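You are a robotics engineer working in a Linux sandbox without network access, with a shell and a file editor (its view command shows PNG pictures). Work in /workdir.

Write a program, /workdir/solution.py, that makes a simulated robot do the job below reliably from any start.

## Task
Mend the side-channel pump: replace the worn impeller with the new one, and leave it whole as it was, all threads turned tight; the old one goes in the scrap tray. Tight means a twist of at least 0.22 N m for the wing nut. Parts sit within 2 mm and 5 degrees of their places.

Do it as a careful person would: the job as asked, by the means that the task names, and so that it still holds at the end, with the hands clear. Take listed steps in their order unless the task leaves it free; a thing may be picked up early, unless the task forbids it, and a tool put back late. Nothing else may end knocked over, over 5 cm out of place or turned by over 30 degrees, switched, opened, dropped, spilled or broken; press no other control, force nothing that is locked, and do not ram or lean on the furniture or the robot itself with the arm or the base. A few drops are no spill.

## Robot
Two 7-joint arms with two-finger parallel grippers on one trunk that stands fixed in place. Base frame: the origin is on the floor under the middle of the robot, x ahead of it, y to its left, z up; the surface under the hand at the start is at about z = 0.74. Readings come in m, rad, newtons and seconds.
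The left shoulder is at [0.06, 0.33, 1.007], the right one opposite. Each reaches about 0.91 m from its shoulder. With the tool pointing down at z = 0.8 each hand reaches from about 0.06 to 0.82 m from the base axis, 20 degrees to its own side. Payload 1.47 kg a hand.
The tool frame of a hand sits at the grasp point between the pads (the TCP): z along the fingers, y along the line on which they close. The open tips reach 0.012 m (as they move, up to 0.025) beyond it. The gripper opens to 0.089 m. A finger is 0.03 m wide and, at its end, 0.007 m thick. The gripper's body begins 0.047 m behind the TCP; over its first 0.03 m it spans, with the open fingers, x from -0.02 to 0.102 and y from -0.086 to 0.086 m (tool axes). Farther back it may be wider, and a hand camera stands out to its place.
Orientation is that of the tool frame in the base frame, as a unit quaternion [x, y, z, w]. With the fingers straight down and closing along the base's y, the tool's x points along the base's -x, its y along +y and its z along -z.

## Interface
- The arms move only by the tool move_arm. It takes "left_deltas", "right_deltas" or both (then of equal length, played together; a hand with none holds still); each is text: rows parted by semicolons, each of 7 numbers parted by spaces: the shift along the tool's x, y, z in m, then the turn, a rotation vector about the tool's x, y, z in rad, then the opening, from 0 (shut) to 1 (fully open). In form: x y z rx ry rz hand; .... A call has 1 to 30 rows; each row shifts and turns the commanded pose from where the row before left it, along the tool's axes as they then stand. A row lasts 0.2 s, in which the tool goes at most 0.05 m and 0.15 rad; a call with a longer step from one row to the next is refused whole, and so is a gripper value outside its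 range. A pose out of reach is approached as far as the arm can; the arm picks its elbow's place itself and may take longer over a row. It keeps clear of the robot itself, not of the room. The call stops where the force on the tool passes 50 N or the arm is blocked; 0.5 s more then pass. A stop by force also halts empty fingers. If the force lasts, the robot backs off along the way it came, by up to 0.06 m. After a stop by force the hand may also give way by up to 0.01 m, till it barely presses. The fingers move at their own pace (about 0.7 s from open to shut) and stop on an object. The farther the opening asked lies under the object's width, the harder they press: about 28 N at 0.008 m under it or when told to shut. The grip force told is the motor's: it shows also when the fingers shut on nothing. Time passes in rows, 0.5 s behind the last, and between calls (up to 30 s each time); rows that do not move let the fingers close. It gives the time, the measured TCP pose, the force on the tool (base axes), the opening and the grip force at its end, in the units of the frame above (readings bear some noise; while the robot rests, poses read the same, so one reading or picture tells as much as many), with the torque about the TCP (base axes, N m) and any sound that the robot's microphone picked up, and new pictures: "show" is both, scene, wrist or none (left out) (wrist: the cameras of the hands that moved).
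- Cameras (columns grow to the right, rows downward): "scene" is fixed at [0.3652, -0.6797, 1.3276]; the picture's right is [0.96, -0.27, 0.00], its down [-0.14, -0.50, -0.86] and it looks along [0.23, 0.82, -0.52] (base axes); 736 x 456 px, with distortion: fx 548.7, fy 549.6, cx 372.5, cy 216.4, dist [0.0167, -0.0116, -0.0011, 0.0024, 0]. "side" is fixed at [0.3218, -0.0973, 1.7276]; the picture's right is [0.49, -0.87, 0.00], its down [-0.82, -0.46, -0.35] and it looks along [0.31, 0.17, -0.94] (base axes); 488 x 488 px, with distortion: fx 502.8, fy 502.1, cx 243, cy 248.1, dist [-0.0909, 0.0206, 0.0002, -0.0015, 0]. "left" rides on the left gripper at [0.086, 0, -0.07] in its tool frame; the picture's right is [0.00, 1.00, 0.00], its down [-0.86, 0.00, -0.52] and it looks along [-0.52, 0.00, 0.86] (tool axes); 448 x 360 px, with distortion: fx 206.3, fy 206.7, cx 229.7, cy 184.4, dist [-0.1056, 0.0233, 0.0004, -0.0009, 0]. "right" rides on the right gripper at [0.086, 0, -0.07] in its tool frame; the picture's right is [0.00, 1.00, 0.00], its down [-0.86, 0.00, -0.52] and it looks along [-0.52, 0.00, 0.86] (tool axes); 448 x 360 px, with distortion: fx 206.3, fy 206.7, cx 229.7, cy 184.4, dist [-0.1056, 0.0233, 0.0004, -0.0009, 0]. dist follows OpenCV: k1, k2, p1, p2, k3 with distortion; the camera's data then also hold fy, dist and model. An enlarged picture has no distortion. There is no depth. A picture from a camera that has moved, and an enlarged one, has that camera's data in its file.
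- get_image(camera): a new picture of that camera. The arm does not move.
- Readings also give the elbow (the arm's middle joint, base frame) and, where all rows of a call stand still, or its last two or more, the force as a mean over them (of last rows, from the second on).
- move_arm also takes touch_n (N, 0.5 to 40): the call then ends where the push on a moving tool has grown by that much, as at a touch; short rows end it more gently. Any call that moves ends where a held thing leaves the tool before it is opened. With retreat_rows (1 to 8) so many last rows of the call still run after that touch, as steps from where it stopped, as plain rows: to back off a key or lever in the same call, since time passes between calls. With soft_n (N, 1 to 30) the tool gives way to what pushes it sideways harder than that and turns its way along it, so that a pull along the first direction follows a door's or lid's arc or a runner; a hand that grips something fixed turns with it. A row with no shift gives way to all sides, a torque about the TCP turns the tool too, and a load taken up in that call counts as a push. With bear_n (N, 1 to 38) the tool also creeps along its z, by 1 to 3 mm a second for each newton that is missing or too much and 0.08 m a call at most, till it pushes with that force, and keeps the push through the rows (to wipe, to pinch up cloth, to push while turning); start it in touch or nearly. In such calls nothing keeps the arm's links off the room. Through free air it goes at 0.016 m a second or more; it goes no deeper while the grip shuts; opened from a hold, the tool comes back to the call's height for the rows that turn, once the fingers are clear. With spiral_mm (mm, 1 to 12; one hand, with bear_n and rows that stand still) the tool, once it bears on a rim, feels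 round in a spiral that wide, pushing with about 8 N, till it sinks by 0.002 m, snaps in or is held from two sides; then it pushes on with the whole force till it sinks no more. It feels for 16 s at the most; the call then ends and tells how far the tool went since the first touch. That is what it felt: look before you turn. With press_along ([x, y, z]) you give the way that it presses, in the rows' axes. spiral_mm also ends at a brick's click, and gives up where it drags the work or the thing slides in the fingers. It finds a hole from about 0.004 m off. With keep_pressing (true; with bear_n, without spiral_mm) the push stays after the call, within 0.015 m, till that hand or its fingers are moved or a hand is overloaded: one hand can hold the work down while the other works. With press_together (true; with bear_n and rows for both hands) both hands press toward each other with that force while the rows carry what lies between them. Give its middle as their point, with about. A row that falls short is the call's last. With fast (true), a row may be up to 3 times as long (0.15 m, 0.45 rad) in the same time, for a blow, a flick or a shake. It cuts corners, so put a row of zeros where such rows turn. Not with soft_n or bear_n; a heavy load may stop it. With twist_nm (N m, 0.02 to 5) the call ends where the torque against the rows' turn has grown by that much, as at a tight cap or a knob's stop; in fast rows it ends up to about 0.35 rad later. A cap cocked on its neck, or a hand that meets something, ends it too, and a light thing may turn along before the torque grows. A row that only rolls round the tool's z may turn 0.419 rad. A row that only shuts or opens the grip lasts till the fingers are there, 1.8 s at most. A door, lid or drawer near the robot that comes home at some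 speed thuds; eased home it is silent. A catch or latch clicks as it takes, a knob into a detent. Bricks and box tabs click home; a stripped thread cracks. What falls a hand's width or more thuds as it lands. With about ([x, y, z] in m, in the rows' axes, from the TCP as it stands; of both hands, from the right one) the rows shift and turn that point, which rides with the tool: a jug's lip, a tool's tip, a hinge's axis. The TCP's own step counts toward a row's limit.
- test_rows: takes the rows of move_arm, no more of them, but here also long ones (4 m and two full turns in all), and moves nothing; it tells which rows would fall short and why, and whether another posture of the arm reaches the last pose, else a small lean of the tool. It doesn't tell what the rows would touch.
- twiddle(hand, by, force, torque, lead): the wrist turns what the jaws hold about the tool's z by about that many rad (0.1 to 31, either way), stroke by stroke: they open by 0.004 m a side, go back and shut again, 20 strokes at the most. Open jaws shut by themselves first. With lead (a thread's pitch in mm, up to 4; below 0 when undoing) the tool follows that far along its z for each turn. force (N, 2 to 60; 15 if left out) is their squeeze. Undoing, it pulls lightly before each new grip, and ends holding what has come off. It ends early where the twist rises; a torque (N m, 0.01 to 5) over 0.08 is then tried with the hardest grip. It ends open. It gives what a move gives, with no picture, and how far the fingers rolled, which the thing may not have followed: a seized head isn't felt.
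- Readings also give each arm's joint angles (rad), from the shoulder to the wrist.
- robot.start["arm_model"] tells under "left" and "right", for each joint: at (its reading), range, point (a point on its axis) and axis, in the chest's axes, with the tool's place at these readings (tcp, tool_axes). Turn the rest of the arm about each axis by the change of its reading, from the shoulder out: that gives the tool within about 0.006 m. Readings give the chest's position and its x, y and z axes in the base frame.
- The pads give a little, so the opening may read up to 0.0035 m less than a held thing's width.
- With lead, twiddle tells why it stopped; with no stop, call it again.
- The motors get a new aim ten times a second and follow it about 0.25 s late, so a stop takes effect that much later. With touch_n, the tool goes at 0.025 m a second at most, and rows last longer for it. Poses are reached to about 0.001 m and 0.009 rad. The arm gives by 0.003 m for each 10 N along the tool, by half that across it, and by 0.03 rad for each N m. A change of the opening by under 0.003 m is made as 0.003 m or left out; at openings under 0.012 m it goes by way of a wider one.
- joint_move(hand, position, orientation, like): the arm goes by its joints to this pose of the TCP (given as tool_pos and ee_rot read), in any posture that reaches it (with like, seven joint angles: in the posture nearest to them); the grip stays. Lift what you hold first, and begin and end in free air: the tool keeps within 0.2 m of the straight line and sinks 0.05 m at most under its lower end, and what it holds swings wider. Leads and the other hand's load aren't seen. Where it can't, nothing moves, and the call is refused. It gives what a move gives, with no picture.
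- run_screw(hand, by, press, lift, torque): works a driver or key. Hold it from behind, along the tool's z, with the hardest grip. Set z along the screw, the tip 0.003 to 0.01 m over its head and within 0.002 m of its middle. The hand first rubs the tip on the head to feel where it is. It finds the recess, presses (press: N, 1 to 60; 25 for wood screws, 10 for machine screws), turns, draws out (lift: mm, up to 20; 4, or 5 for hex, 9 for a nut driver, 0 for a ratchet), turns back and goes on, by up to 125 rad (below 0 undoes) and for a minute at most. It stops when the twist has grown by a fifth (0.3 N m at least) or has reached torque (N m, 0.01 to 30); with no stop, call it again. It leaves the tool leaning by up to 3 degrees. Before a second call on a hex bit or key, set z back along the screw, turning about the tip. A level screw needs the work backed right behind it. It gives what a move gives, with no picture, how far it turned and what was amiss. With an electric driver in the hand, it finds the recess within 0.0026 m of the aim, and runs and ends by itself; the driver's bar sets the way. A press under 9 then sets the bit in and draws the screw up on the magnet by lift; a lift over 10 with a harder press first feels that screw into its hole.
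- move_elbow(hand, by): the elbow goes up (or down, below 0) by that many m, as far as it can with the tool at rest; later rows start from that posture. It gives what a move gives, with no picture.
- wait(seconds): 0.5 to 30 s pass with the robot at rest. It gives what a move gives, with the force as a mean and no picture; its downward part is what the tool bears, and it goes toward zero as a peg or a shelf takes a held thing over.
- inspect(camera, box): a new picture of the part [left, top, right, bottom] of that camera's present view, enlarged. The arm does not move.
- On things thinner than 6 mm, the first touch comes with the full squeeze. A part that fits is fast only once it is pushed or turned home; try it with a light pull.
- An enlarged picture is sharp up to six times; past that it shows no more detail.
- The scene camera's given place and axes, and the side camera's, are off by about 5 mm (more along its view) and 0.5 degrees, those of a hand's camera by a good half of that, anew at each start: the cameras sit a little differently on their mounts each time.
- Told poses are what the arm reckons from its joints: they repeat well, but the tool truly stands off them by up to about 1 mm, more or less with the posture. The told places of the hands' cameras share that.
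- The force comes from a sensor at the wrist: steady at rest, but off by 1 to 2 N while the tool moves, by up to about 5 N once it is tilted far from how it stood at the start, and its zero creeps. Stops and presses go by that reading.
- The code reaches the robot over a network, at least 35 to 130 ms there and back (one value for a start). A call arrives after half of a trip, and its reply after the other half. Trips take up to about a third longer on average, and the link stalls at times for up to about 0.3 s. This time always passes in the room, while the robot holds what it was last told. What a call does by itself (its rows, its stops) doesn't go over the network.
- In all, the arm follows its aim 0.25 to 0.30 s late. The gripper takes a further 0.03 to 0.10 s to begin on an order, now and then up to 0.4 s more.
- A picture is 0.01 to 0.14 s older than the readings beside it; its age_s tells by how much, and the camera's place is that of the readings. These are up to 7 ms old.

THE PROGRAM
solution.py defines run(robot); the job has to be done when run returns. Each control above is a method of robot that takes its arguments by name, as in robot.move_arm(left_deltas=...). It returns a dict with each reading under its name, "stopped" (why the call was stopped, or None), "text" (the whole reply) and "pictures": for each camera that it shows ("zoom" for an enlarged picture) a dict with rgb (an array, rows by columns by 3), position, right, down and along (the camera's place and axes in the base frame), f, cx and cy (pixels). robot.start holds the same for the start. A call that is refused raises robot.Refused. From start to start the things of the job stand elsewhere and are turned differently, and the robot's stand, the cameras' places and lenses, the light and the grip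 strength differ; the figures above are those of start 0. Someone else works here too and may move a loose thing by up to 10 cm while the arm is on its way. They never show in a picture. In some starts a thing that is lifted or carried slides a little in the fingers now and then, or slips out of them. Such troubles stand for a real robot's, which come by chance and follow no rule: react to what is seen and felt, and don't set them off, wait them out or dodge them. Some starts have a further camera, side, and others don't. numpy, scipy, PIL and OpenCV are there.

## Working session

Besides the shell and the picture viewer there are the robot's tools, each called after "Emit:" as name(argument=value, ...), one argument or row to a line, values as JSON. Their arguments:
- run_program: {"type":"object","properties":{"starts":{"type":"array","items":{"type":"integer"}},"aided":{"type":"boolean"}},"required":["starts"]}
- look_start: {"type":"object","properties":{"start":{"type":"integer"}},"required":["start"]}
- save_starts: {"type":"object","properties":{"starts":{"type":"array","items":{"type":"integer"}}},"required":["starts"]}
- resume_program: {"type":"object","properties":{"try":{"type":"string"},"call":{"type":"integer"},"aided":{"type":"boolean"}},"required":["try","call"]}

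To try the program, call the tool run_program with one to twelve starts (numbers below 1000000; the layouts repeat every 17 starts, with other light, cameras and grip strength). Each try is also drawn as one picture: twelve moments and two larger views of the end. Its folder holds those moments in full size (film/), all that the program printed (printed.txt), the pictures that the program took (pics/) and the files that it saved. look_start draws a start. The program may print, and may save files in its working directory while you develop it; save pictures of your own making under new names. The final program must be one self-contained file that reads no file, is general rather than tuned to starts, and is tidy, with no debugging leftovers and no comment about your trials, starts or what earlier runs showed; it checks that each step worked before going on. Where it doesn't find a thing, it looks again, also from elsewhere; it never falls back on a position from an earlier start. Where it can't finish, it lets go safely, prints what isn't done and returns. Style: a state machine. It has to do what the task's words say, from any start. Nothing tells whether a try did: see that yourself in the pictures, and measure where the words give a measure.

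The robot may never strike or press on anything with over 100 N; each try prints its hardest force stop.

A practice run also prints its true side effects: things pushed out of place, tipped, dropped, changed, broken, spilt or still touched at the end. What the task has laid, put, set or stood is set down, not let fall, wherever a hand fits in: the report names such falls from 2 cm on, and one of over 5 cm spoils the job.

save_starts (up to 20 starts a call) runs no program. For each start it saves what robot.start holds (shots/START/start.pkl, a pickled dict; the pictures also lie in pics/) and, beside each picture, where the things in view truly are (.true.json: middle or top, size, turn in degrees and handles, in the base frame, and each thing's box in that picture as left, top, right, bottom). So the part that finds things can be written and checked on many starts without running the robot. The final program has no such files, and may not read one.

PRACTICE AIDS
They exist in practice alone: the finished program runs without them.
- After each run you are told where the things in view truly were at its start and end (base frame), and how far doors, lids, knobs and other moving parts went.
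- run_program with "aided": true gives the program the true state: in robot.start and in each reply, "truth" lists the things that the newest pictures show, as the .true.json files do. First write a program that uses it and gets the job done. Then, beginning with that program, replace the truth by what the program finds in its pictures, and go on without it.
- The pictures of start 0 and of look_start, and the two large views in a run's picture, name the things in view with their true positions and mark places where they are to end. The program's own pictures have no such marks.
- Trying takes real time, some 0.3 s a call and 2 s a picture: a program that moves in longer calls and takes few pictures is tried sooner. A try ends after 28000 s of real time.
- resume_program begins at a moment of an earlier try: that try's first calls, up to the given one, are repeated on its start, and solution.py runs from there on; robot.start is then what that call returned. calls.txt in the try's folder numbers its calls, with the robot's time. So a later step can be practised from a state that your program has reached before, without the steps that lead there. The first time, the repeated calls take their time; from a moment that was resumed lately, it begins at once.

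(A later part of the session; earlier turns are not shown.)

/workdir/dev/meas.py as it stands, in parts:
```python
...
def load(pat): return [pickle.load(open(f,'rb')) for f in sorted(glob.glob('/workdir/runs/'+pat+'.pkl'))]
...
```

```bash
cd /workdir && sed -n 48,160p runs/016_start18/printed.txt | cut -c1-220; sed -n 147,180p runs/016_start63/printed.txt | cut -c1-220
```

```text
== undo_nuts call 28 t=26.9 real 38
    #29 29.6 l travel<hover n2 p[670.6 -10.6 876.8] u325.0 l0.3 F[-0.1 -0.2 -0.4] Tz0.0 w88.8 e37 j[ 0.7  1.1 -0.6] 
   view 14 #30 left see_on_stud<take_nut_off j[ 0.75  1.05 -0.59  0.8   0.52  1.41  2.35]
     match v14 NUT_SHAPE [670.8 -11.8 808. ] y90.1 t0.0 = 0.81
    #31 32.9 l reach_for<stroke n10 p[670.8 -11.3 877.5] u119.2 l0.0 F[-0.2  0.3 -0.1] Tz0.01 w47.2 e4 j[ 0.5  1.  -0.1] 
    #32 34.1 l reach_for<stroke n3 p[670.3 -11.8 845.1] u119.4 l0.1 F[-0.3  0.  -0.1] Tz0.01 w47.2 e6 j[ 0.5  1.  -0.1] 
    #33 37.1 l stroke<take_nut_off n10 p[670.2 -12.6 845.8] u299.3 l0.5 F[-4.7 -0.1 -0.2] Tz-0.03 w4.0 e39 j[ 0.7  1.1 -0.5] 
    #34 40.4 l reach_for<stroke n9 p[671.6 -12.  847.5] u119.2 l0.3 F[-0.1 -0.1  0. ] Tz0.0 w46.4 e4 j[ 0.5  1.  -0.1] 
    #35 44.4 l stroke<take_nut_off n10 p[670.2 -12.7 836.7] u299.4 l0.5 F[-0.5 -1.8 -0.2] Tz-0.01 w16.8 e40 j[ 0.8  1.1 -0.5] 
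    #36 47.0 l reach_for<stroke n9 p[670.9 -11.4 836. ] u118.7 l0.2 F[-0.1  0.1 -0.4] Tz0.01 w46.7 e5 j[ 0.5  1.  -0.1] 
    #37 50.0 l stroke<take_nut_off n10 p[670.  -12.4 838.1] u300.0 l0.4 F[-2.7 -0.9  0.4] Tz-0.02 w16.8 e41 j[ 0.8  1.1 -0.6] 
    #38 52.6 l reach_for<stroke n9 p[670.9 -12.1 837.9] u119.4 l0.2 F[ 0.  -0.4  0. ] Tz0.01 w46.7 e0 j[ 0.5  1.  -0. ] 
    #39 55.6 l stroke<take_nut_off n10 p[670.  -13.  837.7] u300.2 l0.0 F[ 0.2 -3.1 -0.1] Tz-0.03 w16.8 e42 j[ 0.8  1.1 -0.6] 
    #40 58.4 l reach_for<stroke n9 p[670.1 -12.6 838.3] u119.7 l0.2 F[-0.4  0.1  0. ] Tz0.01 w46.7 e5 j[ 0.5  1.  -0.1] 
    #41 61.4 l stroke<take_nut_off n10 p[670.2 -13.1 838.8] u300.3 l0.2 F[-1.5 -2.6 -0.2] Tz-0.02 w16.8 e43 j[ 0.8  1.1 -0.6] 
    #42 64.3 l reach_for<stroke n9 p[671.3 -11.  839.1] u120.3 l0.4 F[-0.3 -0.2 -0.2] Tz0.01 w46.7 e6 j[ 0.5  1.  -0.1] 
    #43 67.3 l stroke<take_nut_off n10 p[670.  -12.9 838.7] u300.2 l0.1 F[-0.4 -2.9  0. ] Tz-0.03 w16.8 e41 j[ 0.8  1.1 -0.6] 
    #44 70.2 l reach_for<stroke n9 p[670.1 -11.7 837.8] u120.1 l0.2 F[ 0.   0.1 -0.2] Tz0.0 w46.7 e6 j[ 0.5  1.  -0.1] 
    #45 73.3 l stroke<take_nut_off n10 p[670.  -11.8 841.5] u300.2 l0.6 F[-3.  -0.4 -0.1] Tz0.01 w16.8 e42 j[ 0.8  1.1 -0.6] 
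    #46 76.2 l reach_for<stroke n9 p[671.5 -11.3 841.9] u120.1 l0.1 F[0.2 0.2 0.1] Tz0.0 w46.7 e6 j[ 0.5  1.  -0.1] 
    #47 79.2 l stroke<take_nut_off n10 p[669.9 -12.2 839. ] u299.9 l0.3 F[ 0.  -0.8  0.1] Tz-0.04 w16.8 e43 j[ 0.8  1.1 -0.6] 
    #48 82.1 l reach_for<stroke n9 p[670.8 -12.5 840.8] u119.9 l0.2 F[-0.3 -0.2 -0.3] Tz0.0 w46.7 e6 j[ 0.5  1.  -0.1] 
    #49 85.2 l stroke<take_nut_off n10 p[669.9 -13.1 840.6] u300.2 l0.0 F[ 0.2 -3.  -0.1] Tz-0.02 w16.8 e42 j[ 0.8  1.1 -0.6] 
    #50 88.2 l reach_for<stroke n9 p[670.2 -11.7 841.3] u119.6 l0.3 F[ 0.   0.  -0.4] Tz0.01 w46.7 e6 j[ 0.5  1.  -0.1] 
    #51 91.1 l stroke<take_nut_off n10 p[670.4 -12.6 840.3] u300.7 l0.4 F[-4.8 -0.4 -0.1] Tz-0.02 w16.8 e39 j[ 0.8  1.1 -0.6] 
    #52 92.3 l shift<comes_off n3 p[670.4 -12.6 840.3] u300.8 l0.5 F[-2.13 -1.86 -4.29] Tz-0.01 w16.8 e39 j[ 0.8  1.1 -0.6] 
    #53 93.1 l comes_off<take_nut_off n1 p[670.4 -12.6 840.3] u300.8 l0.5 F[-4.3 -0.7  0.1] Tz0.01 w16.8 e39 j[ 0.8  1.1 -0.6] 
    #54 96.3 l reach_for<stroke n9 p[670.9 -12.  841.8] u119.9 l0.3 F[-0.4 -0.3 -0.1] Tz0.0 w46.7 e7 j[ 0.5  1.  -0.1] 
    #55 99.3 l stroke<take_nut_off n10 p[670.2 -13.1 841.7] u301.0 l0.4 F[-0.7 -3.1 -0.3] Tz-0.03 w16.8 e38 j[ 0.7  1.  -0.5] 
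    #56 100.5 l shift<comes_off n3 p[670.3 -13.1 841.8] u301.1 l0.5 F[ 0.12 -3.66 -3.57] Tz-0.03 w16.8 e37 j[ 0.7  1.  -0.5] 
    #57 101.3 l comes_off<take_nut_off n1 p[670.3 -13.  841.8] u301.3 l0.7 F[-1.6 -2.8 -0.1] Tz0.01 w16.8 e41 j[ 0.8  1.1 -0.6] 
    #58 104.1 l reach_for<stroke n9 p[671.1 -11.6 842.7] u120.3 l0.0 F[-0.2 -0.1 -0.1] Tz0.0 w46.7 e3 j[ 0.5  1.  -0. ] 
    #59 107.0 l stroke<take_nut_off n10 p[670.3 -11.8 842.4] u301.2 l0.3 F[-0.1  0.2 -0.3] Tz0.01 w16.8 e38 j[ 0.7  1.1 -0.5] 
    #60 108.2 l shift<comes_off n3 p[671.  -11.6 846.7] u301.0 l0.3 F[-0.21 -0.09 -0.32] Tz0.0 w16.8 e37 j[ 0.7  1.1 -0.5] 
    #61 109.2 l travel<set_down n2 p[670.7 -11.3 877. ] u301.0 l0.3 F[-0.2 -0.4 -0.1] Tz0.0 w16.8 e32 j[ 0.7  1.  -0.5] 
      ! 62 move_arm ['heard: thud', 'stopped in row 5 (left hand): the held thing left the tool']
trouble: the wing nut slipped out of the fingers
    #63 112.3 l set_jaws<empty_hands n1 p[540.   44.8 877. ] u300.9 l0.2 F[-0.1  -0.09  0.18] Tz0.0 w46.4 e68 j[ 1.1  0.5 -0.7] 
== undo_nuts call 63 t=112.3 real 154
    #64 113.5 l travel<hover n3 p[540.4  44.4 887.2] u325.1 l0.2 F[-0.2 -0.1  0. ] Tz0.01 w88.8 e75 j[ 1.2  0.5 -0.8] 
   view 15 #65 left sight<locate j[ 1.19  0.49 -0.76  1.77  0.39  1.04  2.28]
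     match v15 NUT_SHAPE [553.   20.6 852. ] y61.9 t3.3 = 0.19
     like v15 wing nut [553.   20.6 852. ] y61.9 t3.3 = 0.00 (m 0.19 share 0.00 tint [ 0.01 -0.02]) [([0.67, 0.112, 0.818], -90.0, 0), ([0.501, -0.081, 0.747], 64.0, 119)]
    #66 114.8 l travel<hover n2 p[539.7  45.9 970. ] u324.9 l0.2 F[-0.3  0.  -0.3] Tz0.0 w88.8 e61 j[ 1.2  0.4 -0.8] 
   view 16 #67 left overlook<search j[ 1.2   0.39 -0.8   1.66  0.3   1.22  2.33]
   view 17 #68 left spots<search j[ 1.2   0.39 -0.8   1.66  0.3   1.22  2.33]
     match v17 NUT_SHAPE [704.9 106.5 740. ] y147.2 t0.0 = 0.21
     like v17 wing nut [704.9 106.5 740. ] y147.2 t0.0 = 0.00 (m 0.21 share 0.06 tint [ 0.8  -0.83]) [([0.67, 0.112, 0.818], -90.0, 0), ([0.501, -0.081, 0.747], 64.0, 119)]
   view 18 #69 left spots<search j[ 1.2   0.39 -0.8   1.66  0.3   1.22  2.33]
     match v18 NUT_SHAPE [612.8  47.7 740. ] y17.3 t0.0 = 0.24
     like v18 wing nut [612.8  47.7 740. ] y17.3 t0.0 = 0.00 (m 0.24 share 0.00 tint [ 0.49 -0.83]) [([0.67, 0.112, 0.818], -90.0, 0), ([0.501, -0.081, 0.747], 64.0, 119)]
   view 19 #70 left spots<search j[ 1.2   0.39 -0.8   1.66  0.3   1.22  2.33]
     match v19 NUT_SHAPE [658.2  -2.4 740. ] y124.3 t0.0 = 0.24
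     like v19 wing nut [658.2  -2.4 740. ] y124.3 t0.0 = 0.24 (m 0.24 share 0.39 tint [ 0.55 -0.21]) [([0.67, 0.112, 0.818], -90.0, 0), ([0.501, -0.081, 0.747], 64.0, 119)]
   view 20 #71 left spots<search j[ 1.2   0.39 -0.8   1.66  0.3   1.22  2.33]
     match v20 NUT_SHAPE [612.7  49.9 740. ] y10.2 t0.0 = 0.27
     like v20 wing nut [612.7  49.9 740. ] y10.2 t0.0 = 0.00 (m 0.27 share 0.00 tint [ 0.51 -0.82]) [([0.67, 0.112, 0.818], -90.0, 0), ([0.501, -0.081, 0.747], 64.0, 119)]
   view 21 #72 left spots<search j[ 1.2   0.39 -0.8   1.66  0.3   1.22  2.33]
     match v21 NUT_SHAPE [ 420.4 -188.7  740. ] y7.8 t0.0 = 0.01
     like v21 wing nut [ 420.4 -188.7  740. ] y7.8 t0.0 = 0.00 (m 0.01 share 0.00 tint [-0.03  0.  ]) [([0.67, 0.112, 0.818], -90.0, 0), ([0.501, -0.081, 0.747], 64.0, 119)]
    #73 117.7 l travel<hover n2 p[559.5  98.6 970.3] u325.0 l0.3 F[-0.4 -0.7  0. ] Tz0.0 w88.8 e61 j[ 1.1  0.4 -0.8] 
   view 22 #74 left overlook<search j[ 1.14  0.37 -0.84  1.69  0.29  1.21  2.33]
   view 23 #75 left spots<search j[ 1.14  0.37 -0.84  1.69  0.29  1.21  2.33]
     match v23 NUT_SHAPE [643.9  17.5 740. ] y121.8 t0.0 = 0.23
     like v23 wing nut [643.9  17.5 740. ] y121.8 t0.0 = 0.23 (m 0.23 share 0.47 tint [ 0.4  -0.07]) [([0.67, 0.112, 0.818], -90.0, 0), ([0.501, -0.081, 0.747], 64.0, 119)]
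   view 24 #76 left spots<search j[ 1.14  0.37 -0.84  1.69  0.29  1.21  2.33]
     match v24 NUT_SHAPE [714.1  93.  740. ] y124.2 t0.0 = 0.23
     like v24 wing nut [714.1  93.  740. ] y124.2 t0.0 = 0.23 (m 0.23 share 0.84 tint [0.23 0.07]) [([0.67, 0.112, 0.818], -90.0, 0), ([0.501, -0.081, 0.747], 64.0, 119)]
   view 25 #77 left spots<search j[ 1.14  0.37 -0.84  1.69  0.29  1.21  2.33]
     match v25 NUT_SHAPE [610.7  46.9 740. ] y30.7 t0.0 = 0.25
     like v25 wing nut [610.7  46.9 740. ] y30.7 t0.0 = 0.00 (m 0.25 share 0.00 tint [ 0.51 -0.82]) [([0.67, 0.112, 0.818], -90.0, 0), ([0.501, -0.081, 0.747], 64.0, 119)]
   view 26 #78 left spots<search j[ 1.14  0.37 -0.84  1.69  0.29  1.21  2.33]
     match v26 NUT_SHAPE [ 466.3 -147.1  740. ] y3.3 t0.0 = 0.01
     like v26 wing nut [ 466.3 -147.1  740. ] y3.3 t0.0 = 0.00 (m 0.01 share 0.00 tint [-0.03 -0.  ]) [([0.67, 0.112, 0.818], -90.0, 0), ([0.501, -0.081, 0.747], 64.0, 119)]
   view 27 #79 left spots<search j[ 1.14  0.37 -0.84  1.69  0.29  1.21  2.33]
     match v27 NUT_SHAPE [789.6  28.2 740. ] y-3.1 t0.0 = 0.26
     like v27 wing nut [789.6  28.2 740. ] y-3.1 t0.0 = 0.26 (m 0.26 share 1.00 tint [ 0.26 -0.03]) [([0.67, 0.112, 0.818], -90.0, 0), ([0.501, -0.081, 0.747], 64.0, 119)]
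    #80 120.8 l travel<hover n4 p[460.9 -48.9 969.2] u325.0 l0.2 F[0.1 0.1 0.2] Tz0.01 w88.8 e52 j[ 1.4  0.3 -0.7] 
   view 28 #81 left overlook<search j[ 1.38  0.35 -0.73  1.68  0.24  1.2   2.37]
   view 29 #82 left spots<search j[ 1.38  0.35 -0.73  1.68  0.24  1.2   2.37]
     match v29 NUT_SHAPE [617.1  48.4 740. ] y158.0 t0.0 = 0.30
     like v29 wing nut [617.1  48.4 740. ] y158.0 t0.0 = 0.00 (m 0.30 share 0.00 tint [ 0.49 -0.79]) [([0.67, 0.112, 0.818], -90.0, 0), ([0.501, -0.081, 0.747], 64.0, 119)]
   view 30 #83 left spots<search j[ 1.38  0.35 -0.73  1.68  0.24  1.2   2.37]
     match v30 NUT_SHAPE [606.9  54.5 740. ] y29.5 t0.0 = 0.26
     like v30 wing nut [606.9  54.5 740. ] y29.5 t0.0 = 0.00 (m 0.26 share 0.02 tint [ 0.49 -0.81]) [([0.67, 0.112, 0.818], -90.0, 0), ([0.501, -0.081, 0.747], 64.0, 119)]
   view 31 #84 left spots<search j[ 1.38  0.35 -0.73  1.68  0.24  1.2   2.37]
     match v31 NUT_SHAPE [621.5 -34.1 740. ] y136.0 t0.0 = 0.25
     like v31 wing nut [621.5 -34.1 740. ] y136.0 t0.0 = 0.25 (m 0.25 share 0.87 tint [0.22 0.07]) [([0.67, 0.112, 0.818], -90.0, 0), ([0.501, -0.081, 0.747], 64.0, 119)]
   view 32 #85 left spots<search j[ 1.38  0.35 -0.73  1.68  0.24  1.2   2.37]
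     match v32 NUT_SHAPE [686.  123.3 740. ] y36.4 t0.0 = 0.19
     like v32 wing nut [686.  123.3 740. ] y36.4 t0.0 = 0.00 (m 0.19 share 0.18 tint [ 0.87 -1.08]) [([0.67, 0.112, 0.818], -90.0, 0), ([0.501, -0.081, 0.747], 64.0, 119)]
   view 33 #86 left spots<search j[ 1.38  0.35 -0.73  1.68  0.24  1.2   2.37]
     match v33 NUT_SHAPE [ 724.  -235.8  740. ] y59.5 t0.0 = 0.50
     like v33 wing nut [ 724.  -235.8  740. ] y59.5 t0.0 = 0.00 (m 0.50 share 0.00 tint 0) [([0.67, 0.112, 0.818], -90.0, 0), ([0.501, -0.081, 0.747], 64.0, 119)]
    #87 125.8 l travel<rest n13 p[580.5 479.1 969.4] u324.8 l0.3 F[ 0.3 -0.4  0.4] Tz0.0 w88.8 e87 j[ 0.6  0.4 -1.1] 
      * 88 move_elbow left [ 0.26  0.28 -0.61  1.73  0.17  1.19  2.41]
      ! 88 move_elbow ['left hand out of reach, approached as far as the arm can: row 1']
    #89 128.9 r travel<hover n6 p[ 620.8 -219.8  970.4] u35.2 l0.2 F[ 0.1 -0.3 -0.2] Tz0.0 w88.8 e28 j[-0.1  0.4  0.4] 
   view 34 #90 right overlook<search j[-0.12  0.37  0.38  1.58 -0.14  1.22 -2.44]
   view 35 #91 right spots<search j[-0.12  0.37  0.38  1.58 -0.14  1.22 -2.44]
     match v35 NUT_SHAPE [599.8  55.5 740. ] y96.4 t0.0 = 0.28
     like v35 wing nut [599.8  55.5 740. ] y96.4 t0.0 = 0.00 (m 0.28 share 0.13 tint [ 0.32 -0.44]) [([0.67, 0.112, 0.818], -90.0, 0), ([0.501, -0.081, 0.747], 64.0, 119)]
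   view 36 #92 right spots<search j[-0.12  0.37  0.38  1.58 -0.14  1.22 -2.44]
     match v36 NUT_SHAPE [861.6 111.6 740. ] y87.2 t0.0 = 0.26
     like v36 wing nut [861.6 111.6 740. ] y87.2 t0.0 = 0.00 (m 0.26 share 0.00 tint [ 0.9  -0.84]) [([0.67, 0.112, 0.818], -90.0, 0), ([0.501, -0.081, 0.747], 64.0, 119)]
   view 37 #93 right spots<search j[-0.12  0.37  0.38  1.58 -0.14  1.22 -2.44]
     match v37 NUT_SHAPE [ 900.  -123.2  740. ] y97.8 t0.0 = 0.36
     like v37 wing nut [ 900.  -123.2  740. ] y97.8 t0.0 = 0.36 (m 0.36 share 1.00 tint [ 0.24 -0.01]) [([0.67, 0.112, 0.818], -90.0, 0), ([0.501, -0.081, 0.747], 64.0, 119)]
   view 38 #94 right spots<search j[-0.12  0.37  0.38  1.58 -0.14  1.22 -2.44]
     match v38 NUT_SHAPE [ 734.5 -513.2  740. ] y92.1 t0.0 = 0.36
     like v38 wing nut [ 734.5 -513.2  740. ] y92.1 t0.0 = 0.36 (m 0.36 share 0.97 tint [ 0.22 -0.01]) [([0.67, 0.112, 0.818], -90.0, 0), ([0.501, -0.081, 0.747], 64.0, 119)]
trouble: a place is out of the right hand's reach
== undo_nuts call 94 t=128.9 real 195
== lift_plate call 117 t=223.3 real 319
    #118 224.5 l travel<hover n3 p[435.3 270.1 877.1] u325.0 l0.2 F[0.1 0.2 0.2] Tz0.0 w55.1 e14 j[ 0.4 -0.2 -0.3] 
    #119 226.1 l travel<hover n5 p[618.9 149.2 890. ] u324.9 l0.6 F[0.3 0.5 0. ] Tz0.0 w88.9 e16 j[ 0.5  0.5 -0.2] 
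   view 17 #120 left sight<locate j[ 0.46  0.48 -0.17  1.63  0.09  1.05  2.47]
     match v17 PLATE_SHAPE [619.2 149.4 782.9] y0.2 t0.5 = 0.78
     like v17 port plate [619.2 149.4 782.9] y0.2 t0.5 = 0.78 (m 0.78 share 0.84 tint [0.24 0.06]) [([0.62, 0.15, 0.793], -90.0, 0)]
    #121 227.8 l travel<take n1 p[618.4 149.3 877.4] u327.9 l0.5 F[0.4 0.3 0.3] Tz0.0 w61.9 e18 j[ 0.5  0.5 -0.2] 
    #122 228.8 l take<put_aside n2 p[618.7 149.7 832.5] u328.3 l0.7 F[0.4 0.2 0.5] Tz0.0 w61.9 e20 j[ 0.5  0.5 -0.2] 
    #123 230.2 l take<put_aside n4 p[619.3 149.2 814.8] u327.9 l0.7 F[0.4 0.3 0.4] Tz0.0 w61.9 e21 j[ 0.5  0.6 -0.2] 
    #124 231.7 l set_jaws<take n1 p[619.5 149.5 814.9] u327.8 l0.7 F[0.51 0.4  0.35] Tz-0.04 w41.8 e21 j[ 0.5  0.6 -0.2] 
    #125 233.9 l lift_off<take n8 p[620.  149.6 851.7] u327.8 l0.6 F[ 0.4  0.3 -3.5] Tz-0.01 w41.8 e19 j[ 0.5  0.5 -0.2] 
    #126 234.8 l travel<set_down n1 p[619.8 149.  876.9] u327.9 l0.6 F[ 0.4  0.3 -2.9] Tz-0.01 w41.8 e18 j[ 0.5  0.5 -0.2] 
    #127 237.0 l travel<set_down n8 p[570.  359.8 877.4] u325.0 l0.2 F[ 0.1  0.1 -3.2] Tz0.01 w41.8 e23 j[ 0.3  0.3 -0.4] 
      ! 128 move_arm ['heard: thud', 'stopped in row 4 (left hand): the held thing left the tool']
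trouble: the port plate slipped out of the fingers
    #129 239.5 l set_jaws<empty_hands n1 p[570.4 360.1 816.9] u325.0 l0.3 F[0.29 0.27 0.47] Tz0.0 w47.2 e31 j[ 0.3  0.4 -0.3] 
== lift_plate call 129 t=239.5 real 338
    #130 240.5 l travel<hover n2 p[569.9 359.4 876.9] u325.1 l0.3 F[0.2 0.2 0.1] Tz0.0 w47.2 e23 j[ 0.3  0.3 -0.4] 
    #131 241.8 l travel<hover n1 p[571.  361.1 893.4] u324.9 l0.2 F[0.3 0.3 0.3] Tz0.0 w88.6 e21 j[ 0.3  0.2 -0.4] 
   view 18 #132 left sight<locate j[ 0.29  0.23 -0.37  1.99  0.11  0.94  2.45]
     match v18 PLATE_SHAPE [555.1 374.5 780.9] y19.9 t6.3 = 0.29
     like v18 port plate [555.1 374.5 780.9] y19.9 t6.3 = 0.29 (m 0.29 share 0.84 tint [0.23 0.06]) [([0.572, 0.361, 0.749], -71.0, 0)]
    #133 243.0 l travel<hover n2 p[569.2 358.8 969.3] u325.2 l0.0 F[ 0.4  0.  -0.4] Tz0.0 w88.6 e13 j[ 0.3  0.1 -0.4] 
   view 19 #134 left overlook<search j[ 0.3   0.14 -0.38  1.87  0.06  1.14  2.49]
   view 20 #135 left spots<search j[ 0.3   0.14 -0.38  1.87  0.06  1.14  2.49]
     match v20 PLATE_SHAPE [570.8 360.3 740. ] y19.8 t0.0 = 0.85
     like v20 port plate [570.8 360.3 740. ] y19.8 t0.0 = 0.85 (m 0.85 share 0.73 tint [0.23 0.06]) [([0.572, 0.361, 0.749], -71.0, 0)]
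    #136 244.6 l travel<hover n3 p[571.4 360.8 877.4] u325.0 l0.1 F[0.4 0.4 0.6] Tz0.0 w88.6 e23 j[ 0.3  0.3 -0.4] 
   view 21 #137 left sight<locate j[ 0.28  0.26 -0.36  2.    0.11  0.9   2.45]
     match v21 PLATE_SHAPE [570.8 360.2 738.9] y19.7 t0.3 = 0.84
     like v21 port plate [570.8 360.2 738.9] y19.7 t0.3 = 0.84 (m 0.84 share 0.72 tint [0.22 0.06]) [([0.572, 0.361, 0.749], -71.0, 0)]
done: take the port plate off
== scrap_worn call 137 t=244.6 real 347
    #138 247.3 l travel<hover n5 p[618.2 151.3 877. ] u324.8 l0.3 F[0.3 0.4 0.3] Tz-0.01 w88.6 e18 j[ 0.5  0.5 -0.2] 
```

```bash
cd /workdir && python - <<'E'
import json,glob
for s in range(17):
    f=glob.glob(f'shots/{s}/pics/*scene*.true.json')+glob.glob(f'shots/{s}/pics/*left*.true.json')+glob.glob(f'shots/{s}/pics/*side*.true.json')+glob.glob(f'shots/{s}/pics/*right*.true.json')
    d={}
    for g in f:
        j=json.load(open(g))
        items=j if isinstance(j,list) else j.get('things',j)
        for x in items:
            if isinstance(x,dict): d[x['name']]=x
    print(s, '; '.join(f"{k[:10]} {[round(v,3) for v in (x.get('centre') or x.get('top') or x.get('middle'))[:2]]}" for k,x in d.items() if not any(w in k for w in ('nut','cover','plate','worn'))))
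E
```

```text
0 new impell [0.596, -0.044]; scrap tray [0.64, -0.2]
1 new impell [0.611, -0.13]; scrap tray [0.69, -0.3]
2 new impell [0.723, 0.115]; scrap tray [0.64, -0.2]
3 new impell [0.446, -0.013]; scrap tray [0.64, -0.2]
4 new impell [0.639, 0.12]; scrap tray [0.74, -0.1]
5 new impell [0.647, -0.033]; scrap tray [0.64, -0.2]
6 new impell [0.628, -0.02]; scrap tray [0.69, -0.2]; leaflet [0.849, 0.26]
7 new impell [0.675, -0.002]; scrap tray [0.64, -0.2]
8 new impell [0.569, -0.047]; scrap tray [0.64, -0.2]
9 new impell [0.691, -0.038]; scrap tray [0.64, -0.25]
10 new impell [0.603, -0.005]; scrap tray [0.64, -0.2]
11 new impell [0.619, 0.237]; scrap tray [0.69, -0.25]
12 new impell [0.648, 0.023]; scrap tray [0.64, -0.2]; leaflet [0.832, 0.26]
13 new impell [0.504, 0.106]; scrap tray [0.64, -0.1]
14 new impell [0.609, 0.062]; scrap tray [0.74, -0.15]
15 new impell [0.71, -0.015]; scrap tray [0.64, -0.2]
16 new impell [0.478, 0.011]; scrap tray [0.635, -0.16]
```

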